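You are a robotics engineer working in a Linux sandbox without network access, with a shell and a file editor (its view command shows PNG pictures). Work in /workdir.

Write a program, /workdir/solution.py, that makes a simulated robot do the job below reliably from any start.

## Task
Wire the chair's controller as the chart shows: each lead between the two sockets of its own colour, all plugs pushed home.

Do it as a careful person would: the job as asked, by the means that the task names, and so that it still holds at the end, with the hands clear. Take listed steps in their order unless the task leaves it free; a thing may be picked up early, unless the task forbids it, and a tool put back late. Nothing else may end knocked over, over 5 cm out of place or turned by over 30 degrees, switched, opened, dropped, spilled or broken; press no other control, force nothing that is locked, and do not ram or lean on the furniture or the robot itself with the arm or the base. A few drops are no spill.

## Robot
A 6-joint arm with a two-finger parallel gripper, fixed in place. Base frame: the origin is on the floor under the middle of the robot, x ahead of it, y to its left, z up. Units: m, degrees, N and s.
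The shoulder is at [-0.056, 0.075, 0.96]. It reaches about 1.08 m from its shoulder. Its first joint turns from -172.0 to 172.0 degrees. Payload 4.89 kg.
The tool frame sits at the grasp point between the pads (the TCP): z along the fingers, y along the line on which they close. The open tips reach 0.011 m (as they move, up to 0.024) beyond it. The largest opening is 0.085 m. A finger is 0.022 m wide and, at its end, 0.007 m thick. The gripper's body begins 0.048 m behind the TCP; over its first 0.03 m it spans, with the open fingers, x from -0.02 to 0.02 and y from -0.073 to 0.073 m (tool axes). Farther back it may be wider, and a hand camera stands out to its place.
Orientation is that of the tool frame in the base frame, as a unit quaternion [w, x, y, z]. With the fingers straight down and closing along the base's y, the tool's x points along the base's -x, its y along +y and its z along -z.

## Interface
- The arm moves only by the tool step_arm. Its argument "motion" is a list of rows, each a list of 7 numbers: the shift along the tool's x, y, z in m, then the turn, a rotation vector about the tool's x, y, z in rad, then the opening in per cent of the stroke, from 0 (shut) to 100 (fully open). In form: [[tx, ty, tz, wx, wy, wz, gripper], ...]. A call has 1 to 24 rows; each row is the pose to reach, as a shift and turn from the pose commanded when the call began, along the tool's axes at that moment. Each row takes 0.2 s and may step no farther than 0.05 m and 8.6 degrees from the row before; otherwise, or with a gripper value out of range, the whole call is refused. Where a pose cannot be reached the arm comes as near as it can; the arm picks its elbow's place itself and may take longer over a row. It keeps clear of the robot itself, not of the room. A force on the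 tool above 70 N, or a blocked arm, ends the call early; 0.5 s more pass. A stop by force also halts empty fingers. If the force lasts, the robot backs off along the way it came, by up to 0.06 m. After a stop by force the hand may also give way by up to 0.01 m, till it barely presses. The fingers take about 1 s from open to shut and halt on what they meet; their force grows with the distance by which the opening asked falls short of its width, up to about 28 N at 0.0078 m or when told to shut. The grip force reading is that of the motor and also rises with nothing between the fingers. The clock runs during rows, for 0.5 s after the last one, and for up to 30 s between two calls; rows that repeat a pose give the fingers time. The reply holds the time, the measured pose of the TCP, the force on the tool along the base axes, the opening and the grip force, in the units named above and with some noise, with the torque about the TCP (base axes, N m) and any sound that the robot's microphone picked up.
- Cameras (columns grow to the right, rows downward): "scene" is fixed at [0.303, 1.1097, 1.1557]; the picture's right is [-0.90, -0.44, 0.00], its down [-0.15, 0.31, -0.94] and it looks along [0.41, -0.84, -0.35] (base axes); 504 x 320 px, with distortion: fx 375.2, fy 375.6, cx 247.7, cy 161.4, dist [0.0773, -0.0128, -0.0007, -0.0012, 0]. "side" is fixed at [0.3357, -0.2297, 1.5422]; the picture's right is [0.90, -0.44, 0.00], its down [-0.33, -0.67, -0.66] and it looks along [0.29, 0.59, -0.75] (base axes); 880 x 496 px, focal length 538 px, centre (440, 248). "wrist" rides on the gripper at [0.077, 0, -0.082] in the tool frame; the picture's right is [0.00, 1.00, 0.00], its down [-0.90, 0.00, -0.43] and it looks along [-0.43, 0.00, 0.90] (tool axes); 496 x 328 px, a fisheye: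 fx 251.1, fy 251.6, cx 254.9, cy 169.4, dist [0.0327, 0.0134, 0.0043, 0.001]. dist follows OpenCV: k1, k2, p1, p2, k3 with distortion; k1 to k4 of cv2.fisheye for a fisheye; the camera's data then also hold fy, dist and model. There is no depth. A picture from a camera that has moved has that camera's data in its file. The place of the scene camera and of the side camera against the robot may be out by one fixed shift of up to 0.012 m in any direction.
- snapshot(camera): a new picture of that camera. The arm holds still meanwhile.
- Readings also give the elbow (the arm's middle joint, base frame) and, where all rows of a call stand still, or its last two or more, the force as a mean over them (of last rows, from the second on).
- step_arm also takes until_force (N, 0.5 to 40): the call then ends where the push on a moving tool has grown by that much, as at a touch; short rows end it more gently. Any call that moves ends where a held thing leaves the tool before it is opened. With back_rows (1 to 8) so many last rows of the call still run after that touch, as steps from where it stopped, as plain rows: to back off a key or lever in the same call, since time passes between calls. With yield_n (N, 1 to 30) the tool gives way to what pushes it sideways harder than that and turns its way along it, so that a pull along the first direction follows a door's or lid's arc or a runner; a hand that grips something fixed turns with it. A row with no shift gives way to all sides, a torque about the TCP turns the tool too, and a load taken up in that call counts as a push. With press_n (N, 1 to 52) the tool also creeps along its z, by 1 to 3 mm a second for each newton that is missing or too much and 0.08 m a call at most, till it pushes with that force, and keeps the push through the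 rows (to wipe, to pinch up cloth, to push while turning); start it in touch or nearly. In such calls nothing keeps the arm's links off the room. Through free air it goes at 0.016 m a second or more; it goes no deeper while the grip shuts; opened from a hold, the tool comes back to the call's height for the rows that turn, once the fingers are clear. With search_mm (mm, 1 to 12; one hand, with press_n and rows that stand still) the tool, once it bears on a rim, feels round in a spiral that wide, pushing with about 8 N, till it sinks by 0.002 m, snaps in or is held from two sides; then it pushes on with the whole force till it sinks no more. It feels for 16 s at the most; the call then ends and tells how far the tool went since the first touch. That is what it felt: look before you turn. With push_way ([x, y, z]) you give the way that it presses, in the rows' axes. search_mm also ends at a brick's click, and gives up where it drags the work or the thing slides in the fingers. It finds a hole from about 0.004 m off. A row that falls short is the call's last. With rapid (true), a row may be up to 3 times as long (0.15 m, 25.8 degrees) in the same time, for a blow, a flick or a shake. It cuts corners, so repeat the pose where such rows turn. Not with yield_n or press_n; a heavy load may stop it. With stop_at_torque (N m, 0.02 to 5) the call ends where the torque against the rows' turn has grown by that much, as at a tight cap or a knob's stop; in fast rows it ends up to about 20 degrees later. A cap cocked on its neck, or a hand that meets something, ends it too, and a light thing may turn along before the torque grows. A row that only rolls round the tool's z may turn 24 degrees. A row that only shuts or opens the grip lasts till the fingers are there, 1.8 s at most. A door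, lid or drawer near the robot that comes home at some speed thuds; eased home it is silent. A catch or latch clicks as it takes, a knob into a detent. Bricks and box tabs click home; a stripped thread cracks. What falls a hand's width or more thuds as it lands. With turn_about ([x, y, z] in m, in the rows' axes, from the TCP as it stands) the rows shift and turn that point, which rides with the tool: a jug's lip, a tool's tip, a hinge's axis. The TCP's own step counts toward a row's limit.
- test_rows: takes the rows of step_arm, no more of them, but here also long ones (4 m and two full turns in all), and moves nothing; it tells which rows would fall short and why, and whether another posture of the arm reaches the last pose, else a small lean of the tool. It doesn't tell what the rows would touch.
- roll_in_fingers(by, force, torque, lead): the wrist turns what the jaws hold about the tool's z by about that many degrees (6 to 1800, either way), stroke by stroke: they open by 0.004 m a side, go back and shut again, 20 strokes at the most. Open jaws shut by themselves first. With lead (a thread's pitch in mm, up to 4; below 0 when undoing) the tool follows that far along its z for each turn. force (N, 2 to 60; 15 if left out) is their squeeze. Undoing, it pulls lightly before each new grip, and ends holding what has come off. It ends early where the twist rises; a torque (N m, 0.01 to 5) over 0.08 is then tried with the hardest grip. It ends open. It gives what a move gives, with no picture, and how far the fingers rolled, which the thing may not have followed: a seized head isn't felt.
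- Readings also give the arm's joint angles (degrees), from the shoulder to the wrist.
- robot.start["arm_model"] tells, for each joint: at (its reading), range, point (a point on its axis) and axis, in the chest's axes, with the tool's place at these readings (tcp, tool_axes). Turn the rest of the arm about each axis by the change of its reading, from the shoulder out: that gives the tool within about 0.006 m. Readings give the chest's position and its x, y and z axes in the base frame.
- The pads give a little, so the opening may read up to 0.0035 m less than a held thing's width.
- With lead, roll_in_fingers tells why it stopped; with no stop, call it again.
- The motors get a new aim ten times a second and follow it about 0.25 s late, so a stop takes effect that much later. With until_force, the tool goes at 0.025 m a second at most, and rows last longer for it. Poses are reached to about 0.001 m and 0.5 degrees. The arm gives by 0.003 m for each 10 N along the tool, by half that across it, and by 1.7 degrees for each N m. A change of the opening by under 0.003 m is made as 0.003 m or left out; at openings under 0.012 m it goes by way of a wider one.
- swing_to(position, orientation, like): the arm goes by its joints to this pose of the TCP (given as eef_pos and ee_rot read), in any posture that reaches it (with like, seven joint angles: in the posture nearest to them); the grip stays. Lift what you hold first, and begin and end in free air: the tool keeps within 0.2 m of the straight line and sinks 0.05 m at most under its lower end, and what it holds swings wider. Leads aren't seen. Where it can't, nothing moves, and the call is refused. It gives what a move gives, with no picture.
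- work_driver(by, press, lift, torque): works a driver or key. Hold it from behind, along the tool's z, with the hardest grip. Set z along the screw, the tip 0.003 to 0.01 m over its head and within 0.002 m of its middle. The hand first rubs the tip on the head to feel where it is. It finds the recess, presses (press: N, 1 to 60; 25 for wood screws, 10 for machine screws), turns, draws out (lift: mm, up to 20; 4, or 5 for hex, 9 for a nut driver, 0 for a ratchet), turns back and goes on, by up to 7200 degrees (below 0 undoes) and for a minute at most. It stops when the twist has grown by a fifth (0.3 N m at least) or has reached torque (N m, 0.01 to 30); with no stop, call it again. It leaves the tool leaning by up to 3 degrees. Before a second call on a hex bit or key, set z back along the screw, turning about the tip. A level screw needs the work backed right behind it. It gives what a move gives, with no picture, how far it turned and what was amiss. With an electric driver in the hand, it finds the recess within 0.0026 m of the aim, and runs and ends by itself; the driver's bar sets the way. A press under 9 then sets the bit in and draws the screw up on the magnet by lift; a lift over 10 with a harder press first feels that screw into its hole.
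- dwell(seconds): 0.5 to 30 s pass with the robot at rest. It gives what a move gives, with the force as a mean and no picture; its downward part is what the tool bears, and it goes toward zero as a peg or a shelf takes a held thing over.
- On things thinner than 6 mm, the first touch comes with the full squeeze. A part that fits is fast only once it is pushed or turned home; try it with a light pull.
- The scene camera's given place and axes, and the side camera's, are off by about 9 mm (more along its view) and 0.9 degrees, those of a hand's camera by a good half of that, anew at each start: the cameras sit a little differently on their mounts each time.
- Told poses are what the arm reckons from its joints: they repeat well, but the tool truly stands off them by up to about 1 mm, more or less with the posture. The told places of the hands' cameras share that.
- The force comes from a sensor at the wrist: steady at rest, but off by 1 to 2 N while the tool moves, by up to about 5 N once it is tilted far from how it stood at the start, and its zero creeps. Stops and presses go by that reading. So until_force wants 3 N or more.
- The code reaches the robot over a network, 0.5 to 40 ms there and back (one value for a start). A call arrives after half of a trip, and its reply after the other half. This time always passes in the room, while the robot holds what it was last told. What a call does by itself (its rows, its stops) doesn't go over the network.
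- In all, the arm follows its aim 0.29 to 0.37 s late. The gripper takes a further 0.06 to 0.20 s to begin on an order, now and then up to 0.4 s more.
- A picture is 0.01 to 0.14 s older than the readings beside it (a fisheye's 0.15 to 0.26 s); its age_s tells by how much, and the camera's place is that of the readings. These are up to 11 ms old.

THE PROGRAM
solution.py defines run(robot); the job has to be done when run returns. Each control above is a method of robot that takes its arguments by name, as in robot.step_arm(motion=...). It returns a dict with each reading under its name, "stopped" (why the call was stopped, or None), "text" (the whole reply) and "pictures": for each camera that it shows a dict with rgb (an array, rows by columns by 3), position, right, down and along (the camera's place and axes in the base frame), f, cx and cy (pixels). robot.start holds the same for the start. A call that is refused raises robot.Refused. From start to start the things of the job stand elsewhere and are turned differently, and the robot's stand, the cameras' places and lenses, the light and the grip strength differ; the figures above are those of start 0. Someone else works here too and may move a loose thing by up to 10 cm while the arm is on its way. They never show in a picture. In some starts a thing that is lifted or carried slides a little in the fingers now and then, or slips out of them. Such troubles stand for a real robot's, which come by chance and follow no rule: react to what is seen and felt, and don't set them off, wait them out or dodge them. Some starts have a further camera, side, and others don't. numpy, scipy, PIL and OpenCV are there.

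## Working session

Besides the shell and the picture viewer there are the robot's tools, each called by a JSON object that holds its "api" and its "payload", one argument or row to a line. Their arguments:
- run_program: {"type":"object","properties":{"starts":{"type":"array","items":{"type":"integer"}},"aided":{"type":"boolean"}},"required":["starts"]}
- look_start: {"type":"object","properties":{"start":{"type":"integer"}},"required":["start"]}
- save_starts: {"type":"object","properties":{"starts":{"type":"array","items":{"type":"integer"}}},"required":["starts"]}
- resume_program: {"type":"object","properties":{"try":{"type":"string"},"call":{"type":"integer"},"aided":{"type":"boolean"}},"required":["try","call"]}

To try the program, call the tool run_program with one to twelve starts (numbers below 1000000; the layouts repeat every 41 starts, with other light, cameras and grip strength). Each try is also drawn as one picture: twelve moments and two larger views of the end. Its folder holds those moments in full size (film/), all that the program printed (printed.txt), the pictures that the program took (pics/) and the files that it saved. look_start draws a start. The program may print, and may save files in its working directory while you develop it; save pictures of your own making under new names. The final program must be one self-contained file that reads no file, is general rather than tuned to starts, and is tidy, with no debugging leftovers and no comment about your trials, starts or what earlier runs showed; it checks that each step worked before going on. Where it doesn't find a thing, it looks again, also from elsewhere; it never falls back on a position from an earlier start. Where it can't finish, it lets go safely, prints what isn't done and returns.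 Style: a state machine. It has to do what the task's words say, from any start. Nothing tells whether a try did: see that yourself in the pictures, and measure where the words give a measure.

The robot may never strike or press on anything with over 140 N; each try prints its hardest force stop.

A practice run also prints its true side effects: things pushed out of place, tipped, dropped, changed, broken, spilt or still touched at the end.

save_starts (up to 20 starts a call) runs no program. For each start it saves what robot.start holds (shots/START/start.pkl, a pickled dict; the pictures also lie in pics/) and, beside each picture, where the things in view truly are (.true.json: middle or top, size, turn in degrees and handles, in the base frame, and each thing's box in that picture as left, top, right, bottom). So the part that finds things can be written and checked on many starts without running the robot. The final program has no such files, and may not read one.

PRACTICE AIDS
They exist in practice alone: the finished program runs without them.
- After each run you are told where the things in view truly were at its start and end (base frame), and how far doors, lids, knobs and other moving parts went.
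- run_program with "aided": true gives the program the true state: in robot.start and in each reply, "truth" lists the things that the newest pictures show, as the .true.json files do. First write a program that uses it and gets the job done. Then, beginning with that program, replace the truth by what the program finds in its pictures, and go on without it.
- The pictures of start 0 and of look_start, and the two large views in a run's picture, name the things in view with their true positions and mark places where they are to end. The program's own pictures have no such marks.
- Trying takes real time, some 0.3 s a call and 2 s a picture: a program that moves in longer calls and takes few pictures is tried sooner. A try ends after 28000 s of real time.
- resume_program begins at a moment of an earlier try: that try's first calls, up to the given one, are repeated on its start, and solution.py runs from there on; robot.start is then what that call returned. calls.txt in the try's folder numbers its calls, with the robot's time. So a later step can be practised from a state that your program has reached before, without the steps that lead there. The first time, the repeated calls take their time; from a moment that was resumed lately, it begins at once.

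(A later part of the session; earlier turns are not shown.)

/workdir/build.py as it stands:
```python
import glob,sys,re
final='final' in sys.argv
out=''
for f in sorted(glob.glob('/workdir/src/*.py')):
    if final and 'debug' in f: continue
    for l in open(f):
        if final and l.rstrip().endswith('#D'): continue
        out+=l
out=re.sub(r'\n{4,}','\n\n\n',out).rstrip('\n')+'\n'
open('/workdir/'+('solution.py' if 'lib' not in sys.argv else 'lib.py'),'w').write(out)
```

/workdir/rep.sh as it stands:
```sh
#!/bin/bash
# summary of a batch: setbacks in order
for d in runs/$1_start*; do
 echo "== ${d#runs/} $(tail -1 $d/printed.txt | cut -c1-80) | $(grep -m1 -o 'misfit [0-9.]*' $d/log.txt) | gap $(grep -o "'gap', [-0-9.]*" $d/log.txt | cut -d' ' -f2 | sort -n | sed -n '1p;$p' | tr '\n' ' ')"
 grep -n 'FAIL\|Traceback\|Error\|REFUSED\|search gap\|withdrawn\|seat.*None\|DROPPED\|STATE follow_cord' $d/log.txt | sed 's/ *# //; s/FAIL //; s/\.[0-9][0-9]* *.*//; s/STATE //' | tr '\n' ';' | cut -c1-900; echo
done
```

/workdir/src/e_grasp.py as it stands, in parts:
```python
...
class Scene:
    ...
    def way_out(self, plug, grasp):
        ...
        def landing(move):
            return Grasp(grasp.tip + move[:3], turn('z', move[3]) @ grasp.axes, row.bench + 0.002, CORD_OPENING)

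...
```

View /workdir/runs/021_start59/film.png

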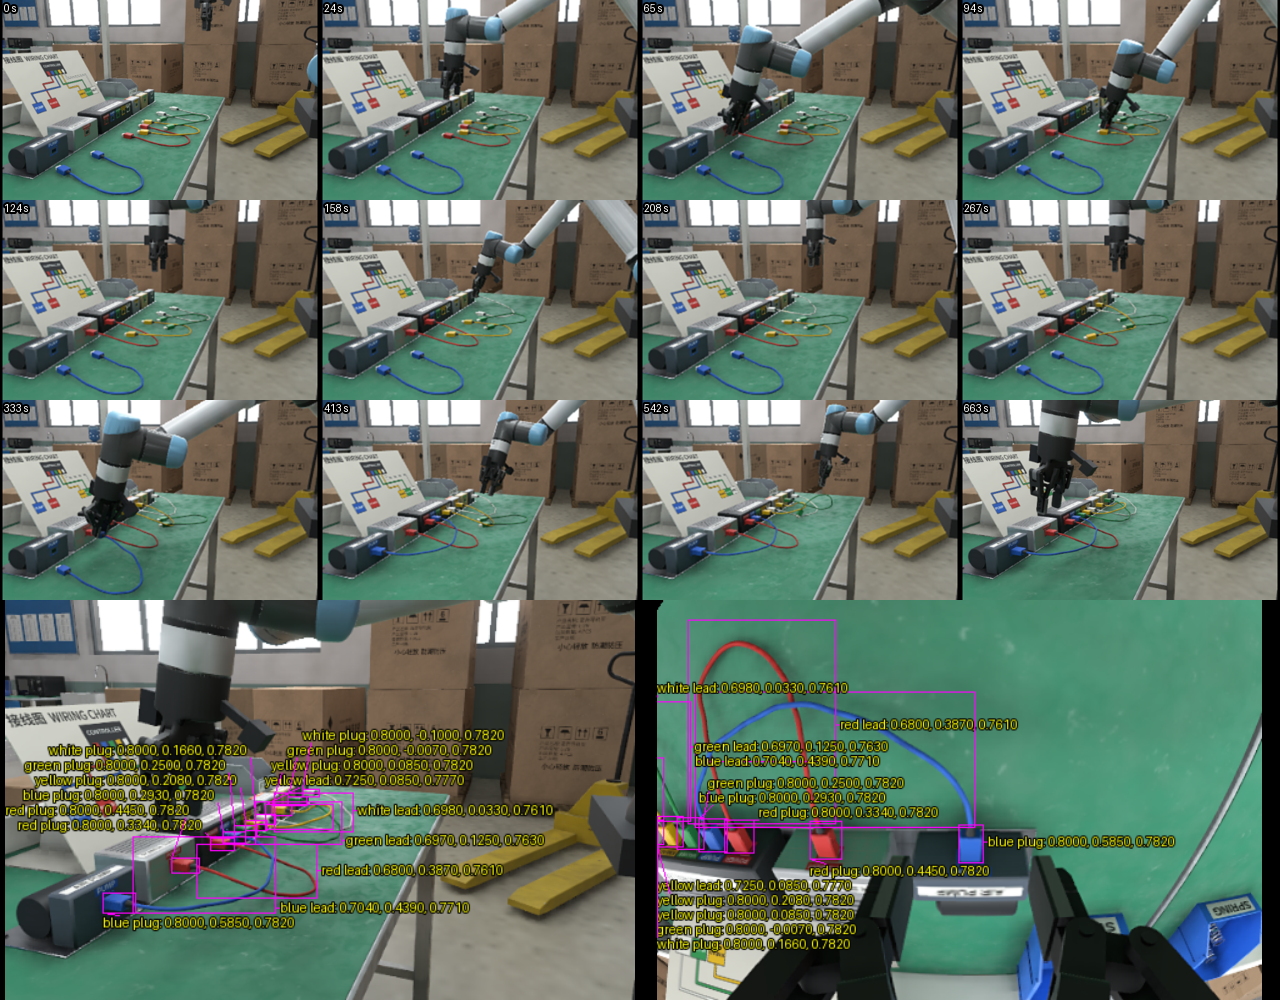

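```bash
cd /workdir && sed -n '232,268p' runs/020_start48/log.txt | cut -c1-330; echo; sed -n '338,352p;524,538p' runs/021_start86/log.txt | cut -c1-260
```

```text
    mv 127 t 200.6 [0.7903, 0.2982, 0.8303] err [0.5 0.8 0.1] [-0.2 -0.4 -0.3] F [ 0.8 -1.2  0.1] w 0.0207 {'until_force': 4.5} 
    mv 128 t 202.8 [0.8066, 0.3337, 0.8296] err [-0.1 -0.5 -0.3] [0.1 0.1 0.2] F [ 1.2 -1.5  0.3] w 0.0207 {'until_force': 4.5} 
    mv 129 t 204.6 [0.8178, 0.3344, 0.8045] err [ 0.1  0.1 -0.4] [0.1 0.1 0. ] F [ 0.9 -1.3  0.1] w 0.0207 {'until_force': 4.5} 
STATE align 204.6
    look 40 held call 130
  # in hand 0.9007 [-0.1388 -0.5168 -0.1734] [ 0.2691 -0.2937  0.0838] err [ 0.9 -1.1 -0. ][ 0.4 -0.2 -1.8]
    mv 131 t 206.1 [0.8198, 0.3345, 0.8059] err [-0.1 -0.4  0.8] [-0.1  0.2  0.1] F [ 0.8 -1.5  0.2] w 0.0207  
STATE insert 206.1
    mv 132 t 207.5 [0.8275, 0.3343, 0.8052] err [-9.4 -0.6  0.1] [-0.2  0.1 -0.4] F [-0.1 -1.3  0.6] w 0.0207 {'until_force': 12} ["stopped in row 3: the force on the tool changed by as much as was asked; the commanded pose now lies on the row's line, as far along as the tool got"]
  # probe gap 7.7923 False
STATE push 207.5
    mv 133 t 208.8 [0.8307, 0.3344, 0.8054] err [-15.6   0.1   0.2] [-0.2  0.4  0.1] F [ 3.7 -1.9  0.8] w 0.0199 {'until_force': 32} ['heard: snap', "stopped in row 2: the force on the tool changed by as much as was asked; the commanded pose now lies on the row's line, as far along as the tool got"]
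  # push gap 4.7342 True [ 3.7 -1.9  0.8]
STATE release 208.8
    mv 134 t 210.5 [0.8291, 0.3347, 0.8044] err [-1.6  0.3 -1. ] [ 0.  -0.5 -0.1] F [ 1.8 -1.4  1. ] w 0.0296  
    mv 135 t 212.1 [0.829, 0.3346, 0.8549] err [-0.1 -0.1  0.5] [0. 0. 0.] F [ 1.4 -1.2  0.1] w 0.0296  
STATE inspect 212.1
    mv 136 t 213.6 [0.8255, 0.3345, 0.8577] err [0.5 0.2 0.2] [ 0.1 -0.1 -0.1] F [ 1.  -1.1  0.2] w 0.0496  
    look 41 seat call 137
  # seat red (0.83, 'gap', 6.5, 0.7, 'err [0.8 0.2 0.6][-0.   0.8  0.8]')
  # FAIL inspect red
STATE regrip 213.6
    mv 138 t 215.1 [0.8283, 0.3337, 0.8572] err [-0.3 -0.6  0.1] [ 0.2  0.3 -0.1] F [ 0.9 -1.   0.4] w 0.0289  
    mv 139 t 216.6 [0.8282, 0.3344, 0.857] err [-0.4  0.1 -0.1] [-0.1 -0.3 -0. ] F [ 0.8 -1.4  0.3] w 0.0289  
    mv 140 t 219.6 [0.8287, 0.3345, 0.8016] err [ 0.1  0.2 -0.5] [-0.2  0.3  0.4] F [ 0.8 -1.1  1. ] w 0.0289 {'until_force': 5} 
  # short [ 0.1385  0.2283 -0.504 ]
    mv 141 t 221.2 [0.8288, 0.3342, 0.8018] err [ 0.1 -0.3  0.2] [ 0.  -0.1  0. ] F [ 1.  -1.3  0.9] w 0.0199  
STATE push 221.2
    mv 142 t 222.9 [0.8359, 0.3347, 0.8022] err [-10.7   0.5   0.4] [-0.2  1.1 -0.3] F [-3.8 -1.9  1.7] w 0.0199 {'until_force': 32} ["stopped in row 3: the force on the tool changed by as much as was asked; the commanded pose now lies on the row's line, as far along as the tool got"]
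  # push gap 0.0857 False [-3.8 -1.9  1.7]
STATE release 222.9
    mv 143 t 224.7 [0.8359, 0.3347, 0.8022] err [0. 0. 0.] [-0.   0.   0.1] F [ 0.4 -1.1  0.7] w 0.03  
    mv 144 t 226.4 [0.8367, 0.3347, 0.8517] err [ 0.8  0.  -0.5] [0. 0. 0.] F [ 1.1 -1.1  0. ] w 0.03  
STATE inspect 226.4
    mv 145 t 227.6 [0.8249, 0.3341, 0.8573] err [-0.1 -0.2 -0.2] [0.1 0.1 0.3] F [ 0.8 -0.5  0.3] w 0.05  
    look 42 seat call 146
  # seat red (0.72, 'gap', -0.5, 0.3, 'err [ 0.8 -0.6  0.6][-0.1 -0.7  0.4]')

  # short [0.3239 0.3901 1.6039]
    mv 183 t 280.1 [0.5207, 0.0786, 0.7656] err [0. 0. 0.] [0. 0. 0.] F [-0.4  0.2  0. ] w 0.0039  
    look 55 cord call 184
    mv 185 t 282.1 [0.5207, 0.0779, 0.7999] err [ 0.3 -0.3  0. ] [-0.2  0.1  0.1] F [ 0.5  0.3 -0.7] w 0.0039 {'until_force': 4.5} 
    mv 186 t 284.1 [0.5196, 0.0776, 0.8344] err [-0.5 -0.2  0.3] [ 0.1 -0.2 -0.1] F [ 0.6  0.1 -1.3] w 0.0039 {'until_force': 4.5} 
    look 56 hoist call 187
    mv 188 t 285.4 [0.5115, 0.0653, 0.8344] err [0.3 0.8 0.3] [-0.1  0.2  0. ] F [ 1.1  0.1 -0.5] w 0.0039 {'until_force': 4.5} 
    look 57 hoist call 189
    mv 190 t 287.5 [0.5048, 0.055, 0.7995] err [-0.  -0.1 -0.4] [ 0.  -0.4  0. ] F [ 0.4  0.5 -0.7] w 0.0039 {'until_force': 4.5} 
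    mv 191 t 290.1 [0.4982, 0.0448, 0.7655] err [ 0.1 -0.2  0.1] [-0.1  0.1  0.1] F [-0.8  0.2  0.7] w 0.0039 {'until_force': 4.5} ["stopped in row 3: the force on the tool changed by as much as was asked; the commanded pose now lies on the row's line, as far 
    mv 192 t 292.3 [0.5199, 0.0781, 0.7665] err [-0.5 -0.1 -0.5] [-0.1  0.2  0.2] F [-0.5 -0.4 -0.8] w 0.0039 {'until_force': 4.5} 
    mv 193 t 293.7 [0.5197, 0.0781, 0.7675] err [-0.2  0.   1. ] [0. 0. 0.] F [-0.4 -0.2 -0.5] w 0.016  
    mv 194 t 295.4 [0.5202, 0.0782, 0.8176] err [0.5 0.1 0.1] [0. 0. 0.] F [-0.1  0.  -0.5] w 0.016  
  # FAIL hoist white
STATE scan 295.4
  # short [0.327  0.6766 1.8039]
    mv 293 t 432.9 [0.5401, 0.1965, 0.7658] err [0. 0. 0.] [0. 0. 0.] F [-0.6  0.6 -0.7] w 0.0043  
    look 89 cord call 294
    mv 295 t 434.9 [0.5374, 0.1953, 0.7994] err [-0.1 -0.4 -0.6] [ 0.1 -0.   0. ] F [-0.3  0.3 -1. ] w 0.0043 {'until_force': 4.5} 
    mv 296 t 436.9 [0.5353, 0.1949, 0.8343] err [0.5 0.  0.2] [0.  0.2 0.1] F [ 0.2 -0.2 -0.4] w 0.0043 {'until_force': 4.5} 
    look 90 hoist call 297
    mv 298 t 438.5 [0.513, 0.1907, 0.8339] err [-0.2 -0.  -0.2] [-0.4 -0.1  0. ] F [ 0.9  0.  -0.5] w 0.0043 {'until_force': 4.5} 
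    look 91 hoist call 299
    mv 300 t 440.6 [0.4991, 0.1883, 0.7998] err [-0.3  0.2  0.2] [ 0.3 -0.1 -0.1] F [ 0.  -0.2 -0.7] w 0.0043 {'until_force': 4.5} 
    mv 301 t 443.3 [0.4859, 0.1856, 0.7657] err [0.1 0.1 0.3] [-0.1 -0.3 -0.1] F [-0.3  0.8 -0.6] w 0.0043 {'until_force': 4.5} ["stopped in row 3: the force on the tool changed by as much as was asked; the commanded pose now lies on the row's line, as far alo
    mv 302 t 444.4 [0.489, 0.1861, 0.7657] err [-50.8  -9.7  -1.3] [-0.1 -0.3 -0.1] F [-0.7  0.4 -1. ] w 0.0043 {'until_force': 4.5} ["stopped in row 1: the force on the tool changed by as much as was asked; the commanded pose now lies on the row's line, as fa
    mv 303 t 445.8 [0.489, 0.1861, 0.7656] err [ 0.   0.  -0.1] [-0.   0.1  0. ] F [-0.4  0.7 -1. ] w 0.0164  
    mv 304 t 447.5 [0.4893, 0.1861, 0.8154] err [ 0.3  0.  -0.2] [0. 0. 0.] F [ 0.1  0.4 -1.4] w 0.0164  
  # FAIL hoist yellow
STATE scan 447.5
```

```bash
cd /workdir && sed -i 's/@ grasp.axes, row.bench + 0.002, CORD_OPENING)/@ grasp.axes, row.bench + 0.005, CORD_OPENING)/' src/e_grasp.py && grep -n "row.bench + 0.005" src/e_grasp.py && python3 build.py && sed -n '545,690p' runs/021_start59/log.txt | grep -v '    mv' | cut -c1-200 | head -70
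```

```text
187:            return Grasp(grasp.tip + move[:3], turn('z', move[3]) @ grasp.axes, row.bench + 0.005, CORD_OPENING)
    look 88 top call 308
  # found 1 of 1 [('green', 0.46)]
STATE choose 455.7
  # option green [0.7003 0.1025 0.747 ] 95 0. {'cant': 0, 'along': -0.005, 'lean': 20, 'yaw': 0, 'roll': 0, 'low': 0.21, 'high': 5.01} err [10.   1.  -6.2][-47.9 -13.9 139.4]
  # chosen green ('[0.7003 0.1025 0.747 ]', 95) to [0.8094 0.2503 0.7822]
STATE approach 455.7
    look 89 hover call 311
  # hover None
  # FAIL hover green
STATE scan 461.2
    look 90 top call 314
    look 91 top call 316
    look 92 top call 318
    look 93 top call 320
  # found 1 of 1 [('green', 0.5)]
STATE choose 472.1
  # option green [0.7005 0.1028 0.747 ] 94 0.7 {'cant': 0, 'along': -0.005, 'lean': 20, 'yaw': 0, 'roll': 0, 'low': 0.28, 'high': 4.92} err [ 9.9  1.3 -6.2][-47.4 -14.5 138.2]
  # chosen green ('[0.7005 0.1028 0.747 ]', 94) to [0.8094 0.2503 0.7822]
STATE approach 472.1
    look 94 hover call 323
  # hover None
  # FAIL hover green
STATE scan 477.6
    look 95 top call 326
    look 96 top call 328
    look 97 top call 330
    look 98 top call 332
  # found 1 of 1 [('green', 0.48)]
STATE choose 488.3
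  # option green [0.7005 0.1027 0.747 ] 95 1.4 {'cant': 0, 'along': -0.005, 'lean': 20, 'yaw': 0, 'roll': 0, 'low': 0.3, 'high': 5.08} err [ 9.9  1.3 -6.2][-47.7 -14.1 139.1]
  # chosen green ('[0.7005 0.1027 0.747 ]', 95) to [0.8094 0.2503 0.7822]
STATE approach 488.3
    look 99 hover call 335
  # hover None
STATE follow_cord 493.5
    look 100 top call 338
    look 101 top call 340
    look 102 top call 342
    look 103 top call 344
    look 104 top call 346
    look 105 top call 348
    look 106 top call 350
    look 107 top call 352
    look 108 top call 354
    look 109 top call 356
    look 110 top call 358
    look 111 top call 360
    look 112 top call 362
  # end of cord [0.7073 0.0966 0.7586] [ 0.4898  0.6004 -0.6321] err [9.9 2.8 8.4][-63.5   0.9  79.5]
STATE hoist 523.9
  # pull 1.2686 {'k': 20, 'lean': 10, 'back': 0, 'z': 0.085, 'cords': 0.0, 'between': 0.0}
  # way out [-0.0207 -0.0455  0.      0.    ]
  # short [-0.2413  0.4081  0.2256]
    look 113 cord call 367
    look 114 hoist call 370
    look 115 hoist call 372
    look 116 hoist call 375
  # FAIL hoist green
STATE scan 559.6
    look 117 top call 380
    look 118 top call 382
    look 119 top call 384
    look 120 top call 386
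  # found 1 of 1 []
STATE choose 568.8
  # option green [0.7143 0.0542 0.7469] 0 2.1 {'cant': 0, 'along': -0.005, 'lean': 20, 'yaw': 0, 'roll': 0, 'low': 2.1, 'high': 2.06} err [ 0.3  0.2 -1.1][-0.  -2.  -0.5]
  # chosen green ('[0.7143 0.0542 0.7469]', 0) to [0.8094 0.2503 0.7822]
STATE approach 568.8
    look 121 hover call 389
  # hover (0.81, '[0.7153 0.0543 0.7469]', 'roll', 0, 'err [ 1.4  0.3 -1.1][-0.3 -1.  -0.2]')
```

{"api": "run_program", "payload": {
  "starts": [87,88,89,90,91,92,93,94,95,96],
  "aided": true
}}

```text
start 87: the program ran to its end; ended at 617 s after 407 calls; force stops 0; side effects: none; picture: runs/022_start87/film.png
truly, at the start (base frame, m): red lead middle [0.621, 0.448, 0.743]; red plug middle [0.754, 0.439, 0.747], turned -71.0 degrees; red plug middle [0.72, 0.537, 0.747], turned -71.0 degrees; blue lead middle [0.539, 0.585, 0.743]; blue plug middle [0.672, 0.589, 0.747], turned -65.0 degrees; blue plug middle [0.628, 0.683, 0.747], turned -65.0 degrees; yellow lead middle [0.593, 0.32, 0.743]; yellow plug middle [0.729, 0.334, 0.747], turned -107.0 degrees; yellow plug middle [0.688, 0.235, 0.747], turned -101.0 degrees; green lead middle [0.519, 0.237, 0.744]; green plug middle [0.648, 0.286, 0.747], turned -91.0 degrees; green plug middle [0.633, 0.175, 0.747], turned -94.0 degrees; white lead middle [0.653, -0.094, 0.743]; white plug middle [0.774, -0.039, 0.747], turned -88.0 degrees; white plug middle [0.777, -0.142, 0.747], turned -88.0 degrees
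truly, at the end (base frame, m): red lead middle [0.68, 0.437, 0.761]; red plug middle [0.8, 0.385, 0.782], turned -90.0 degrees; red plug middle [0.8, 0.496, 0.782], turned -90.0 degrees; blue lead middle [0.704, 0.489, 0.771]; blue plug middle [0.8, 0.342, 0.782], turned -90.0 degrees; blue plug middle [0.8, 0.636, 0.782], turned -90.0 degrees; yellow lead middle [0.681, 0.203, 0.76]; yellow plug middle [0.8, 0.258, 0.782], turned -90.0 degrees; yellow plug middle [0.8, 0.135, 0.782], turned -90.0 degrees; green lead middle [0.695, 0.172, 0.768]; green plug middle [0.8, 0.3, 0.782], turned -90.0 degrees; green plug middle [0.8, 0.042, 0.782], turned -90.0 degrees; white lead middle [0.697, 0.084, 0.765]; white plug middle [0.8, 0.216, 0.782], turned -90.0 degrees; white plug middle [0.8, -0.05, 0.782], turned -90.0 degrees; wiring chart middle [1.069, 0.4, 0.873], turned -83.0 degrees
All leads are wired.
2 618

start 88: the program ran to its end; ended at 586 s after 410 calls; force stops 0; side effects: none; picture: runs/022_start88/film.png
truly, at the start (base frame, m): red lead middle [0.592, 0.337, 0.743]; red plug middle [0.724, 0.348, 0.747], turned -63.0 degrees; red plug middle [0.676, 0.441, 0.747], turned -63.0 degrees; blue lead middle [0.677, 0.549, 0.743]; blue plug middle [0.795, 0.489, 0.747], turned -94.0 degrees; blue plug middle [0.802, 0.593, 0.747], turned -94.0 degrees; yellow lead middle [0.658, 0.345, 0.745]; yellow plug middle [0.79, 0.353, 0.747], turned -109.0 degrees; yellow plug middle [0.755, 0.254, 0.747], turned -112.0 degrees; green lead middle [0.668, 0.094, 0.743]; green plug middle [0.774, 0.173, 0.747], turned -77.0 degrees; green plug middle [0.798, 0.071, 0.747], turned -77.0 degrees; white lead middle [0.69, -0.046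, 0.743]; white plug middle [0.813, 0.003, 0.747], turned -91.0 degrees; white plug middle [0.81, -0.101, 0.747], turned -91.0 degrees
truly, at the end (base frame, m): red lead middle [0.73, 0.388, 0.761]; red plug middle [0.85, 0.334, 0.782], turned -90.0 degrees; red plug middle [0.85, 0.446, 0.782], turned -90.0 degrees; blue lead middle [0.754, 0.439, 0.771]; blue plug middle [0.85, 0.293, 0.782], turned -90.0 degrees; blue plug middle [0.85, 0.586, 0.782], turned -90.0 degrees; yellow lead middle [0.731, 0.145, 0.762]; yellow plug middle [0.85, 0.209, 0.782], turned -90.0 degrees; yellow plug middle [0.85, 0.085, 0.782], turned -90.0 degrees; green lead middle [0.747, 0.122, 0.761]; green plug middle [0.85, 0.251, 0.782], turned -90.0 degrees; green plug middle [0.85, -0.008, 0.782], turned -90.0 degrees; white lead middle [0.748, 0.034, 0.764]; white plug middle [0.85, 0.166, 0.782], turned -90.0 degrees; white plug middle [0.85, -0.1, 0.782], turned -90.0 degrees
All leads are wired.
2 586

start 89: the program ran to its end; ended at 595 s after 410 calls; force stops 0; side effects: none; picture: runs/022_start89/film.png
truly, at the start (base frame, m): red lead middle [0.646, 0.359, 0.745]; red plug middle [0.734, 0.259, 0.747], turned -116.0 degrees; red plug middle [0.778, 0.354, 0.747], turned -113.0 degrees; blue lead middle [0.551, 0.481, 0.743]; blue plug middle [0.682, 0.504, 0.747], turned -57.0 degrees; blue plug middle [0.625, 0.591, 0.747], turned -57.0 degrees; yellow lead middle [0.635, 0.27, 0.743]; yellow plug middle [0.763, 0.305, 0.747], turned -98.0 degrees; yellow plug middle [0.748, 0.202, 0.747], turned -98.0 degrees; green lead middle [0.61, 0.077, 0.743]; green plug middle [0.723, 0.147, 0.747], turned -81.0 degrees; green plug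 middle [0.739, 0.044, 0.747], turned -81.0 degrees; white lead middle [0.688, -0.102, 0.743]; white plug middle [0.811, -0.052, 0.747], turned -91.0 degrees; white plug middle [0.809, -0.156, 0.747], turned -91.0 degrees
truly, at the end (base frame, m): red lead middle [0.73, 0.392, 0.762]; red plug middle [0.85, 0.334, 0.782], turned -90.0 degrees; red plug middle [0.85, 0.445, 0.782], turned -90.0 degrees; blue lead middle [0.754, 0.438, 0.771]; blue plug middle [0.85, 0.292, 0.782], turned -90.0 degrees; blue plug middle [0.85, 0.585, 0.782], turned -90.0 degrees; yellow lead middle [0.731, 0.147, 0.761]; yellow plug middle [0.85, 0.208, 0.782], turned -90.0 degrees; yellow plug middle [0.85, 0.085, 0.782], turned -90.0 degrees; green lead middle [0.746, 0.122, 0.765]; green plug middle [0.85, 0.25, 0.782], turned -90.0 degrees; green plug middle [0.85, -0.008, 0.782], turned -91.0 degrees; white lead middle [0.747, 0.034, 0.768]; white plug middle [0.85, 0.166, 0.782], turned -90.0 degrees; white plug middle [0.85, -0.1, 0.782], turned -90.0 degrees
All leads are wired.
2 595

start 90: the program ran to its end; ended at 612 s after 413 calls; force stops 0; side effects: none; picture: runs/022_start90/film.png
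truly, at the start (base frame, m): red lead middle [0.494, 0.44, 0.743]; red plug middle [0.601, 0.361, 0.747], turned -104.0 degrees; red plug middle [0.625, 0.462, 0.747], turned -104.0 degrees; blue lead middle [0.599, 0.531, 0.743]; blue plug middle [0.707, 0.443, 0.747], turned -97.0 degrees; blue plug middle [0.72, 0.546, 0.747], turned -97.0 degrees; yellow lead middle [0.571, 0.234, 0.743]; yellow plug middle [0.673, 0.311, 0.747], turned -72.0 degrees; yellow plug middle [0.705, 0.212, 0.747], turned -72.0 degrees; green lead middle [0.488, 0.07, 0.743]; green plug middle [0.582, 0.164, 0.747], turned -68.0 degrees; green plug middle [0.621, 0.067, 0.747], turned -68.0 degrees; white lead middle [0.595, -0.176, 0.743]; white plug middle [0.689, -0.082, 0.747], turned -68.0 degrees; white plug middle [0.727, -0.179, 0.747], turned -69.0 degrees
truly, at the end (base frame, m): red lead middle [0.63, 0.387, 0.763]; red plug middle [0.75, 0.334, 0.782], turned -90.0 degrees; red plug middle [0.75, 0.445, 0.782], turned -90.0 degrees; blue lead middle [0.657, 0.447, 0.763]; blue plug middle [0.75, 0.292, 0.782], turned -91.0 degrees; blue plug middle [0.75, 0.585, 0.782], turned -90.0 degrees; yellow lead middle [0.631, 0.153, 0.762]; yellow plug middle [0.75, 0.208, 0.782], turned -90.0 degrees; yellow plug middle [0.75, 0.085, 0.782], turned -90.0 degrees; green lead middle [0.645, 0.122, 0.766]; green plug middle [0.75, 0.25, 0.782], turned -89.0 degrees; green plug middle [0.75, -0.008, 0.782], turned -91.0 degrees; white lead middle [0.646, 0.034, 0.77]; white plug middle [0.75, 0.166, 0.782], turned -90.0 degrees; white plug middle [0.75, -0.1, 0.782], turned -90.0 degrees; limit switch middle [1.043, 0.708, 0.753], turned -92.0 degrees
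All leads are wired.
2 612

start 91: the program ran to its end; ended at 559 s after 398 calls; force stops 0; side effects: none; picture: runs/022_start91/film.png
truly, at the start (base frame, m): red lead middle [0.571, 0.415, 0.745]; red plug middle [0.701, 0.429, 0.747], turned -61.0 degrees; red plug middle [0.655, 0.521, 0.747], turned -57.0 degrees; blue lead middle [0.542, 0.708, 0.743]; blue plug middle [0.606, 0.592, 0.747], turned -128.0 degrees; blue plug middle [0.67, 0.674, 0.747], turned -128.0 degrees; yellow lead middle [0.598, 0.315, 0.744]; yellow plug middle [0.73, 0.332, 0.747], turned -104.0 degrees; yellow plug middle [0.702, 0.233, 0.747], turned -107.0 degrees; green lead middle [0.614, 0.14, 0.744]; green plug middle [0.746, 0.187, 0.747], turned -104.0 degrees; green plug middle [0.721, 0.086, 0.747], turned -104.0 degrees; white lead middle [0.519, 0.018, 0.743]; white plug middle [0.61, 0.115, 0.747], turned -66.0 degrees; white plug middle [0.651, 0.019, 0.747], turned -67.0 degrees
truly, at the end (base frame, m): red lead middle [0.698, 0.394, 0.766]; red plug middle [0.8, 0.384, 0.782], turned -90.0 degrees; red plug middle [0.8, 0.495, 0.782], turned -90.0 degrees; blue lead middle [0.704, 0.489, 0.771]; blue plug middle [0.8, 0.343, 0.782], turned -90.0 degrees; blue plug middle [0.8, 0.636, 0.782], turned -90.0 degrees; yellow lead middle [0.694, 0.236, 0.762]; yellow plug middle [0.8, 0.259, 0.782], turned -90.0 degrees; yellow plug middle [0.8, 0.136, 0.782], turned -90.0 degrees; green lead middle [0.698, 0.164, 0.763]; green plug middle [0.8, 0.3, 0.782], turned -90.0 degrees; green plug middle [0.8, 0.043, 0.782], turned -90.0 degrees; white lead middle [0.697, 0.085, 0.766]; white plug middle [0.8, 0.217, 0.782], turned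 -90.0 degrees; white plug middle [0.8, -0.049, 0.782], turned -90.0 degrees
All leads are wired.
1 559

start 92: the program ran to its end; ended at 537 s after 364 calls; force stops 0; side effects: none; picture: runs/022_start92/film.png
truly, at the start (base frame, m): red lead middle [0.61, 0.423, 0.743]; red plug middle [0.74, 0.399, 0.747], turned -78.0 degrees; red plug middle [0.718, 0.5, 0.747], turned -78.0 degrees; blue lead middle [0.589, 0.685, 0.743]; blue plug middle [0.671, 0.58, 0.747], turned -119.0 degrees; blue plug middle [0.721, 0.671, 0.747], turned -119.0 degrees; yellow lead middle [0.679, 0.352, 0.747]; yellow plug middle [0.766, 0.449, 0.747], turned -62.0 degrees; yellow plug middle [0.814, 0.357, 0.747], turned -62.0 degrees; green lead middle [0.574, 0.3, 0.743]; green plug middle [0.705, 0.277, 0.747], turned -123.0 degrees; green plug middle [0.648, 0.19, 0.747], turned -123.0 degrees; white lead middle [0.667, 0.079, 0.743]; white plug middle [0.799, 0.09, 0.747], turned -108.0 degrees; white plug middle [0.766, -0.009, 0.747], turned -108.0 degrees
truly, at the end (base frame, m): red lead middle [0.73, 0.437, 0.761]; red plug middle [0.85, 0.384, 0.782], turned -90.0 degrees; red plug middle [0.85, 0.495, 0.782], turned -90.0 degrees; blue lead middle [0.754, 0.489, 0.771]; blue plug middle [0.85, 0.342, 0.782], turned -90.0 degrees; blue plug middle [0.85, 0.635, 0.782], turned -90.0 degrees; yellow lead middle [0.731, 0.201, 0.763]; yellow plug middle [0.85, 0.258, 0.782], turned -90.0 degrees; yellow plug middle [0.85, 0.135, 0.782], turned -90.0 degrees; green lead middle [0.747, 0.172, 0.762]; green plug middle [0.85, 0.3, 0.782], turned -90.0 degrees; green plug middle [0.85, 0.042, 0.782], turned -90.0 degrees; white lead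 middle [0.749, 0.084, 0.761]; white plug middle [0.85, 0.216, 0.782], turned -90.0 degrees; white plug middle [0.85, -0.05, 0.782], turned -90.0 degrees; limit switch middle [1.143, 0.758, 0.753], turned -92.0 degrees
All leads are wired.
1 538

start 93: the program ran to its end; ended at 511 s after 359 calls; force stops 0; side effects: none; picture: runs/022_start93/film.png
truly, at the start (base frame, m): red lead middle [0.569, 0.302, 0.743]; red plug middle [0.693, 0.257, 0.747], turned -87.0 degrees; red plug middle [0.688, 0.36, 0.747], turned -87.0 degrees; blue lead middle [0.509, 0.642, 0.743]; blue plug middle [0.605, 0.55, 0.747], turned -111.0 degrees; blue plug middle [0.642, 0.647, 0.747], turned -111.0 degrees; yellow lead middle [0.572, 0.244, 0.744]; yellow plug middle [0.692, 0.299, 0.747], turned -89.0 degrees; yellow plug middle [0.695, 0.195, 0.747], turned -89.0 degrees; green lead middle [0.547, 0.096, 0.743]; green plug middle [0.677, 0.121, 0.747], turned -102.0 degrees; green plug middle [0.655, 0.02, 0.747], turned -102.0 degrees; white lead middle [0.562, -0.046, 0.743]; white plug middle [0.693, -0.067, 0.747], turned -122.0 degrees; white plug middle [0.638, -0.155, 0.747], turned -122.0 degrees
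truly, at the end (base frame, m): red lead middle [0.63, 0.392, 0.761]; red plug middle [0.75, 0.334, 0.782], turned -90.0 degrees; red plug middle [0.75, 0.445, 0.782], turned -90.0 degrees; blue lead middle [0.654, 0.438, 0.771]; blue plug middle [0.75, 0.292, 0.782], turned -90.0 degrees; blue plug middle [0.75, 0.585, 0.782], turned -90.0 degrees; yellow lead middle [0.631, 0.147, 0.761]; yellow plug middle [0.75, 0.208, 0.782], turned -90.0 degrees; yellow plug middle [0.75, 0.085, 0.782], turned -90.0 degrees; green lead middle [0.646, 0.122, 0.765]; green plug middle [0.75, 0.25, 0.782], turned -90.0 degrees; green plug middle [0.75, -0.008, 0.782], turned -90.0 degrees; white lead middle [0.646, 0.034, 0.769]; white plug middle [0.75, 0.166, 0.782], turned -90.0 degrees; white plug middle [0.75, -0.1, 0.782], turned -90.0 degrees; limit switch middle [1.043, 0.708, 0.753], turned -92.0 degrees
All leads are wired.
0 511

start 94: the program ran to its end; ended at 610 s after 407 calls; force stops 0; side effects: none; picture: runs/022_start94/film.png
truly, at the start (base frame, m): red lead middle [0.471, 0.397, 0.744]; red plug middle [0.602, 0.399, 0.747], turned -67.0 degrees; red plug middle [0.561, 0.499, 0.747], turned -61.0 degrees; blue lead middle [0.484, 0.494, 0.743]; blue plug middle [0.614, 0.459, 0.747], turned -81.0 degrees; blue plug middle [0.595, 0.561, 0.747], turned -81.0 degrees; yellow lead middle [0.463, 0.292, 0.745]; yellow plug middle [0.584, 0.337, 0.747], turned -93.0 degrees; yellow plug middle [0.586, 0.239, 0.747], turned -93.0 degrees; green lead middle [0.466, 0.194, 0.745]; green plug middle [0.568, 0.284, 0.747], turned -69.0 degrees; green plug middle [0.595, 0.184, 0.747], turned -72.0 degrees; white lead middle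 [0.505, -0.087, 0.743]; white plug middle [0.618, -0.018, 0.747], turned -82.0 degrees; white plug middle [0.633, -0.121, 0.747], turned -82.0 degrees
truly, at the end (base frame, m): red lead middle [0.58, 0.442, 0.762]; red plug middle [0.7, 0.384, 0.782], turned -90.0 degrees; red plug middle [0.7, 0.495, 0.782], turned -90.0 degrees; blue lead middle [0.604, 0.489, 0.768]; blue plug middle [0.7, 0.343, 0.782], turned -90.0 degrees; blue plug middle [0.7, 0.635, 0.782], turned -90.0 degrees; yellow lead middle [0.586, 0.179, 0.76]; yellow plug middle [0.7, 0.258, 0.782], turned -90.0 degrees; yellow plug middle [0.7, 0.136, 0.782], turned -91.0 degrees; green lead middle [0.599, 0.18, 0.761]; green plug middle [0.7, 0.3, 0.782], turned -90.0 degrees; green plug middle [0.7, 0.042, 0.782], turned -91.0 degrees; white lead middle [0.597, 0.084, 0.765]; white plug middle [0.7, 0.216, 0.782], turned -90.0 degrees; white plug middle [0.7, -0.05, 0.782], turned -90.0 degrees
All leads are wired.
1 610

start 95: the program ran to its end; ended at 499 s after 349 calls; force stops 0; side effects: none; picture: runs/022_start95/film.png
truly, at the start (base frame, m): red lead middle [0.652, 0.442, 0.743]; red plug middle [0.759, 0.364, 0.747], turned -103.0 degrees; red plug middle [0.783, 0.465, 0.747], turned -103.0 degrees; blue lead middle [0.648, 0.658, 0.743]; blue plug middle [0.72, 0.546, 0.747], turned -124.0 degrees; blue plug middle [0.778, 0.632, 0.747], turned -124.0 degrees; yellow lead middle [0.637, 0.299, 0.743]; yellow plug middle [0.769, 0.307, 0.747], turned -110.0 degrees; yellow plug middle [0.734, 0.209, 0.747], turned -110.0 degrees; green lead middle [0.688, 0.041, 0.743]; green plug middle [0.791, 0.123, 0.747], turned -75.0 degrees; green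 plug middle [0.819, 0.023, 0.747], turned -75.0 degrees; white lead middle [0.66, -0.168, 0.743]; white plug middle [0.761, -0.082, 0.747], turned -73.0 degrees; white plug middle [0.792, -0.182, 0.747], turned -73.0 degrees
truly, at the end (base frame, m): red lead middle [0.73, 0.387, 0.761]; red plug middle [0.85, 0.334, 0.782], turned -90.0 degrees; red plug middle [0.85, 0.445, 0.782], turned -90.0 degrees; blue lead middle [0.754, 0.438, 0.771]; blue plug middle [0.85, 0.292, 0.782], turned -90.0 degrees; blue plug middle [0.85, 0.585, 0.782], turned -90.0 degrees; yellow lead middle [0.731, 0.147, 0.761]; yellow plug middle [0.85, 0.208, 0.782], turned -90.0 degrees; yellow plug middle [0.85, 0.085, 0.782], turned -90.0 degrees; green lead middle [0.746, 0.122, 0.765]; green plug middle [0.85, 0.25, 0.782], turned -90.0 degrees; green plug middle [0.85, -0.008, 0.782], turned -90.0 degrees; white lead middle [0.747, 0.035, 0.768]; white plug middle [0.85, 0.166, 0.782], turned -90.0 degrees; white plug middle [0.85, -0.1, 0.782], turned -90.0 degrees; wiring chart middle [1.109, 0.336, 0.873], turned -93.0 degrees
All leads are wired.
0 499

start 96: the program ran to its end; ended at 539 s after 372 calls; force stops 0; side effects: none; picture: runs/022_start96/film.png
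truly, at the start (base frame, m): red lead middle [0.504, 0.381, 0.743]; red plug middle [0.61, 0.301, 0.747], turned -104.0 degrees; red plug middle [0.635, 0.402, 0.747], turned -104.0 degrees; blue lead middle [0.505, 0.564, 0.743]; blue plug middle [0.633, 0.53, 0.747], turned -82.0 degrees; blue plug middle [0.618, 0.633, 0.747], turned -82.0 degrees; yellow lead middle [0.467, 0.143, 0.745]; yellow plug middle [0.555, 0.243, 0.747], turned -65.0 degrees; yellow plug middle [0.6, 0.149, 0.747], turned -64.0 degrees; green lead middle [0.546, 0.131, 0.743]; green plug middle [0.665, 0.188, 0.747], turned -88.0 degrees; green plug middle [0.67, 0.084, 0.747], turned -89.0 degrees; white lead middle [0.42, 0.028, 0.743]; white plug middle [0.555, 0.029, 0.747], turned -108.0 degrees; white plug middle [0.511, -0.065, 0.747], turned -114.0 degrees
truly, at the end (base frame, m): red lead middle [0.58, 0.338, 0.761]; red plug middle [0.7, 0.284, 0.782], turned -90.0 degrees; red plug middle [0.7, 0.395, 0.782], turned -90.0 degrees; blue lead middle [0.604, 0.389, 0.77]; blue plug middle [0.7, 0.243, 0.782], turned -90.0 degrees; blue plug middle [0.7, 0.535, 0.782], turned -90.0 degrees; yellow lead middle [0.581, 0.095, 0.762]; yellow plug middle [0.7, 0.158, 0.782], turned -90.0 degrees; yellow plug middle [0.7, 0.035, 0.782], turned -90.0 degrees; green lead middle [0.597, 0.072, 0.761]; green plug middle [0.7, 0.2, 0.782], turned -90.0 degrees; green plug middle [0.7, -0.058, 0.782], turned -90.0 degrees; white lead middle [0.598, -0.016, 0.764]; white plug middle [0.7, 0.116, 0.782], turned -90.0 degrees; white plug middle [0.7, -0.149, 0.782], turned -90.0 degrees; limit switch middle [0.906, 0.702, 0.753], turned -90.0 degrees
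All leads are wired.
1 539
```

```bash
cd /workdir; ./rep.sh 022
```

```text
== 022_start87 2 618 | misfit 0.0651 | gap -0.7 0.3 
245:withdrawn 16;473:hoist white;569:hoist green;

== 022_start88 2 586 | misfit 0.1618 | gap -0.5 0.7 
181:lost white;186:seat white None;192:seat yellow None;195:seat white None;198:seat yellow None;204:seat blue None;207:seat red None;210:seat red None;213:seat blue None;316:hoist white;

== 022_start89 2 595 | misfit 0.1832 | gap -1.6 1.1 
353:withdrawn 17;367:put_down green;416:withdrawn 16;680:check_all blue;

== 022_start90 2 612 | misfit 0.112 | gap -0.8 0.7 
249:withdrawn 17;472:hoist red;515:hoist red;613:withdrawn 17;623:search gap 4;

== 022_start91 1 559 | misfit 0.1767 | gap -0.8 0.5 
132:withdrawn 16;424:withdrawn 16;434:search gap 4;488:hoist white;535:withdrawn 17;

== 022_start92 1 538 | misfit 0.1085 | gap -0.5 1.6 
463:withdrawn 16;589:inspect blue;

== 022_start93 0 511 | misfit 0.1724 | gap -0.1 0.8 
133:withdrawn 16;143:search gap 7;366:withdrawn 15;376:search gap 6;

== 022_start94 1 610 | misfit 0.1188 | gap -0.6 1.1 
75:withdrawn 17;144:withdrawn 16;154:search gap 4;216:withdrawn 16;283:withdrawn 17;405:put_down green;451:withdrawn 17;461:search gap 5;619:withdrawn 16;629:search gap 5;

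== 022_start95 0 499 | misfit 0.1096 | gap -0.9 0.4 
459:withdrawn 16;469:search gap 4;

== 022_start96 1 539 | misfit 0.146 | gap -0.3 1.2 
512:hoist yellow;
```

```bash
cd /workdir && sed -n '165,184p' runs/022_start88/log.txt | cut -c1-230; echo ----89; sed -n '340,367p' runs/022_start89/log.txt | cut -c1-200; echo ---94;  sed -n '388,405p' runs/022_start94/log.txt | cut -c1-200
```

```text
    look 30 hover call 91
  # hover (0.83, '[ 0.8105 -0.1016  0.7481]', 'roll', 0, 'err [ 0.5 -0.6  1.1][-0.3  0.1 -0.6]')
  # grasp (np.float64(0.0), {'cant': 0, 'along': -0.005, 'lean': 20, 'yaw': 0, 'roll': 0, 'low': 0.0, 'high': 0.0})
STATE take 130.9
    mv 92 t 132.6 [0.7971, -0.1019, 0.825] err [-0.5 -0.6  0.4] [-0.1 -0.   0.1] F [ 0.2 -0.7  0.6] w 0.0281  
    mv 93 t 134. [0.7973, -0.1007, 0.822] err [-0.3  0.6 -0.8] [-0.1 -0.   0.1] F [-0.3 -1.   0.8] w 0.0281  
    mv 94 t 137. [0.7977, -0.1013, 0.7682] err [ 0.1 -0.   0.4] [-0.  -0.  -0.3] F [ 0.  -0.6  0.9] w 0.0281 {'until_force': 5} 
  # short [ 0.1372 -0.0408  0.4289]
    mv 95 t 138.7 [0.7977, -0.1012, 0.7684] err [0.  0.1 0.2] [0. 0. 0.] F [-0.3 -0.5  1.4] w 0.0201  
    look 31 grip call 96
STATE carry 138.7
    mv 97 t 140.8 [0.792, -0.101, 0.8069] err [  2.3   0.2 -21.2] [0. 0. 0.] F [-0.2 -1.1  0. ] w 0. {'until_force': 4.5} ['stopped in row 2: the held thing left the tool; the commanded pose is now the measured one']
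STATE lost 140.8
    look 32 lost call 98
    mv 99 t 142.6 [0.792, -0.101, 0.8069] err [0. 0. 0.] [0. 0. 0.] F [-0.2 -1.2  0.2] w 0.03  
    mv 100 t 144.3 [0.7921, -0.1012, 0.8572] err [ 0.1 -0.2  0.3] [0. 0. 0.] F [-0.3 -0.4  0. ] w 0.03  
  # FAIL lost white
STATE scan 144.3
STATE check_all 144.3
    mv 101 t 145.7 [0.8244, -0.1, 0.858] err [-0.3  0.5  0.2] [-0.1 -0.3 -0.1] F [-0.8 -0.4  0.1] w 0.0502  
----89
    mv 186 t 283.9 [0.757, 0.1989, 0.8267] err [-0.1 -0.2  0.5] [-0.3  0.1  0. ] F [ 0.2 -0.7  0.8] w 0.0199 {'until_force': 4.5} 
    mv 187 t 287.4 [0.8089, 0.2504, 0.8268] err [ 0.2 -0.3 -0. ] [ 0.2  0.  -0.3] F [ 0.2 -0.7 -0.2] w 0.0199 {'until_force': 4.5} 
    mv 188 t 289.1 [0.8191, 0.2511, 0.8018] err [-0.6  0.4 -0. ] [-0.4 -0.3  0.3] F [ 0.1 -0.3  0.4] w 0.0199 {'until_force': 4.5} 
STATE align 289.1
    look 56 held call 189
  # in hand 0.9264 [-0.8556  0.401   0.0006] [ -0.3375 -20.3594   0.4304] err [-1.9  1.4  2.1][-0.5  1.3  1. ]
    mv 190 t 291.1 [0.8305, 0.2498, 0.805] err [-0.  -0.5  0.2] [ 0.2 -0.1  0. ] F [0.6 0.  0.3] w 0.0199  
STATE insert 291.1
    mv 191 t 292.1 [0.8342, 0.2496, 0.8058] err [-13.3  -0.7   1. ] [ 0.2 -0.2  0. ] F [ 0.3 -0.2  2.1] w 0.0199 {'until_force': 12} ["stopped in row 2: the force on the tool changed by as much as was
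  # probe gap 11.2242 False
STATE withdraw 292.1
    look 57 nosnap call 192
    mv 193 t 293.4 [0.8284, 0.2496, 0.805] err [-0.   0.  -0.8] [0.  0.1 0. ] F [ 1.  -0.5 -0.6] w 0.0199 {'until_force': 22} 
  # withdrawn 17.0715
STATE align 293.4
    look 58 held call 194
  # in hand 0.9824 [ 0.0013 -0.2891 -0.0577] [-0.0577 -0.7562  0.1073] err [-1.2  0.9  1.4][0.2 1.2 0.2]
STATE put_down 293.4
    look 59 putdown call 195
    mv 196 t 294.7 [0.8241, 0.2509, 0.8035] err [0.  0.7 0.1] [ 0.   0.4 -0.2] F [ 1.  -0.3  0.1] w 0.0199 {'until_force': 4.5} 
    mv 197 t 295.9 [0.82, 0.2511, 0.8016] err [ 0.3  0.4 -0.2] [ 0.2 -0.1 -0.2] F [ 0.6 -0.1  0.3] w 0.0199 {'until_force': 4.5} 
    mv 198 t 297.7 [0.8085, 0.2495, 0.8268] err [-0.2 -1.2 -0. ] [-0.2  0.2  0.4] F [ 0.5 -0.3 -0.1] w 0.0199 {'until_force': 4.5} 
    mv 199 t 301.2 [0.7564, 0.1985, 0.8269] err [-0.3  0.4  0.1] [-0.2 -0.4 -0.3] F [0.3 0.3 0.5] w 0.0199 {'until_force': 4.5} 
    mv 200 t 304.8 [0.7049, 0.1473, 0.8266] err [-0.   0.6 -0.1] [0.1 0.  0.1] F [ 0.9 -0.2  0.3] w 0.0199 {'until_force': 4.5} 
    mv 201 t 307.9 [0.706, 0.1471, 0.7771] err [ 1.1 -0.2 10.6] [-0.1  0.1 -0.1] F [0.6 0.1 2.5] w 0.0199 {'until_force': 4} ["stopped in row 4: the force on the tool changed by as much as was asked; 
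    mv 202 t 309.3 [0.7059, 0.147, 0.7755] err [-0.1 -0.1 -1.6] [0. 0. 0.] F [ 0.7 -0.2  1.1] w 0.03  
    mv 203 t 310.9 [0.7055, 0.147, 0.8256] err [-0.4  0.   0.1] [0. 0. 0.] F [ 0.5  0.1 -0.4] w 0.03  
  # FAIL put_down green
---94
STATE carry 307.4
    mv 210 t 310.6 [0.6283, 0.1828, 0.8273] err [ 0.4 -0.1 -0.6] [0. 0. 0.] F [0.2 0.4 0.9] w 0.0199 {'until_force': 4.5} 
    mv 211 t 313.7 [0.6442, 0.2422, 0.8277] err [-0.1  0.7  0.2] [-0.2  0.   0.3] F [ 0.2 -0.5  0.4] w 0.0199 {'until_force': 4.5} 
    mv 212 t 316.8 [0.6603, 0.2994, 0.8277] err [ 0.  -0.9 -0.1] [-0.2 -0.2 -0.2] F [ 0.8 -0.2  1.2] w 0.0199 {'until_force': 4.5} 
    mv 213 t 318.5 [0.6714, 0.3006, 0.8032] err [0.1 0.3 0.4] [ 0.1  0.  -0.2] F [ 0.7 -1.1  1.1] w 0.0199 {'until_force': 4.5} 
STATE align 318.5
    look 65 held call 214
  # in hand 0.9088 [-1.4976 -0.0977 -0.1859] [ -0.0139 -23.24     0.1387] err [1.3 0.5 0.5][ 0.5 -1.2  0.9]
STATE put_down 318.5
    look 66 putdown call 215
    mv 216 t 319.7 [0.6714, 0.3005, 0.8021] err [ 0.1  0.2 -0.7] [ 0.1  0.  -0.2] F [1.6 0.1 1. ] w 0.0199 {'until_force': 4.5} 
    mv 217 t 321.5 [0.6602, 0.2999, 0.8282] err [-0.1 -0.4  0.4] [0.2 0.1 0.3] F [0.8 0.2 0.8] w 0.0199 {'until_force': 4.5} 
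    mv 218 t 324.6 [0.6438, 0.2415, 0.8283] err [-0.3  0.1  0.2] [ 0.1  0.1 -0.2] F [1.8 0.7 0.6] w 0.0199 {'until_force': 4.5} 
    mv 219 t 327.7 [0.6283, 0.1829, 0.8283] err [0.4 0.  0.4] [-0.2 -0.4 -0.1] F [1.1 0.1 1.5] w 0.0199 {'until_force': 4.5} 
    mv 220 t 330.8 [0.6292, 0.1831, 0.776] err [0.9 0.2 8.2] [-0.   0.1  0. ] F [ 1.6 -0.1  4.6] w 0.0199 {'until_force': 4} ["stopped in row 4: the force on the tool changed by as much as was asked; 
    mv 221 t 332.7 [0.6289, 0.1831, 0.7755] err [-0.3  0.  -0.5] [0. 0. 0.] F [ 0.6 -0.4  2.3] w 0.03  
    mv 222 t 334.4 [0.6288, 0.1832, 0.8248] err [-0.1  0.1 -0.7] [0. 0. 0.] F [0.8 0.2 1. ] w 0.03  
  # FAIL put_down green
```

```bash
cd /workdir && cat t14.py; python3 build.py lib; python3 t14.py 022 2>&1 | tail -30 | cut -c1-200
```

```text
import sys,re,glob,pickle,numpy as np
rows=[]
for d in sorted(sum([glob.glob('runs/%s_start*'%a) for a in sys.argv[1:]],[])):
    D=pickle.load(open(d+'/shots.pkl','rb')); S=D['shots']
    T=np.array([t['centre'] for s in S[-12:] for t in s['truth'] or [] if 'plug' in t['name']])
    num=lambda s:[float(x) for x in re.findall(r'-?\d+\.\d*',s)]
    for l in open(d+'/log.txt'):
        if '# chosen' in l: sock=np.array(num(l.split(' to ')[1]))
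        if '# in hand' in l:
            e=np.array(num(l.split('err')[1])); tip=num(l.split('err')[0])[5]
        if '# probe gap' in l:
            t=T[np.argmin(np.linalg.norm(T-sock,axis=1))]
            m=(sock-t)*1e3-e[:3]+[-10,-20*np.radians(e[5]),20*np.radians(e[4])]
            rows.append((d,*m,tip,num(l)[0],*((sock-t)*1e3)[1:]))
A=np.array([r[1:] for r in rows]); bad=A[:,4]>8.8
print(len(A),'mean',A[:,:3].mean(0).round(2),'sd',A[:,:3].std(0).round(2),'max',abs(A[:,:3]).max(0).round(1),'sock',A[:,5:].mean(0).round(2),A[:,5:].std(0).round(2))
for r in rows:
    if r[5]>7.5: print(r[0],np.round(r[1:],1))
runs/022_start87 [-0.3 -0.5  0.4  0.3  9.8 -1.7 -0.6]
runs/022_start88 [-0.6 -0.9  0.1 -0.3  7.6 -1.4  0.8]
runs/022_start88 [-1.1  0.2  0.5  0.2  8.4 -0.2  0.8]
runs/022_start89 [  1.7  -0.9  -2.4 -20.4  11.2   0.8  -0.8]
runs/022_start89 [-0.3  0.5  0.4  0.   9.2  0.8 -0.8]
runs/022_start90 [-0.1  0.1  0.5 -1.2  9.1  1.   0.1]
runs/022_start90 [ 0.4  0.3 -0.9 -1.4  9.4  1.   0.1]
runs/022_start90 [ 0.5  0.4 -0.8 -0.2  9.6  1.   0.1]
runs/022_start91 [ 0.1 -0.7  0.  -0.6  9.3 -0.5 -0.5]
runs/022_start91 [-0.6 -0.3 -0.5 -0.5  9.4 -0.1 -0.5]
runs/022_start91 [-0.6 -0.3 -0.7 -0.   9.5 -0.1 -0.5]
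runs/022_start91 [-0.2 -1.1 -0.6  0.4  9.1 -0.4 -0.6]
runs/022_start92 [ 0.4 -0.4 -0.6 -0.3 10.   1.2 -0.1]
runs/022_start93 [ 3.   0.2 -2.5 -0.7 12.7 -1.5 -1. ]
runs/022_start93 [ 2.2  0.1 -1.4 -0.4 11.9 -1.5 -1. ]
runs/022_start93 [ 1.8  0.3 -1.6  0.  11.6 -1.4 -1. ]
runs/022_start93 [ 1.9  0.1 -1.1 -1.4 11.4 -1.4 -1. ]
runs/022_start94 [ 0.4 -0.4 -1.  -2.7  9.6 -0.7  0.7]
runs/022_start94 [ 0.2  0.7 -0.6 -0.7  9.5  0.3  0.7]
runs/022_start94 [ 0.1  0.3 -0.7 -0.4  9.9  0.3  0.7]
runs/022_start94 [-0.7 -0.  -0.3 -0.2  9.1  0.6  0.5]
runs/022_start94 [-0.3  0.7 -0.9 -2.4  9.4  0.6  0.7]
runs/022_start94 [ 1.  -0.3 -1.1  3.1 10.7  0.3  0.6]
runs/022_start94 [ 1.1 -0.  -0.6 -0.  10.5  0.3  0.6]
runs/022_start94 [-0.9  0.7 -0.3 -3.4  8.8  0.7  0.7]
runs/022_start94 [ 0.   0.4 -0.6 -1.5  9.2  0.3  0.6]
runs/022_start94 [ 0.   0.2 -0.5  0.   9.8  0.3  0.6]
runs/022_start95 [-0.5  0.  -0.  -0.9  9.1 -0.4  0.2]
runs/022_start95 [-0.3 -0.2  0.1 -0.2  9.8 -0.4  0.2]
runs/022_start96 [ 1.5  0.6 -0.9  0.7  8.8 -0.6  0.6]
```

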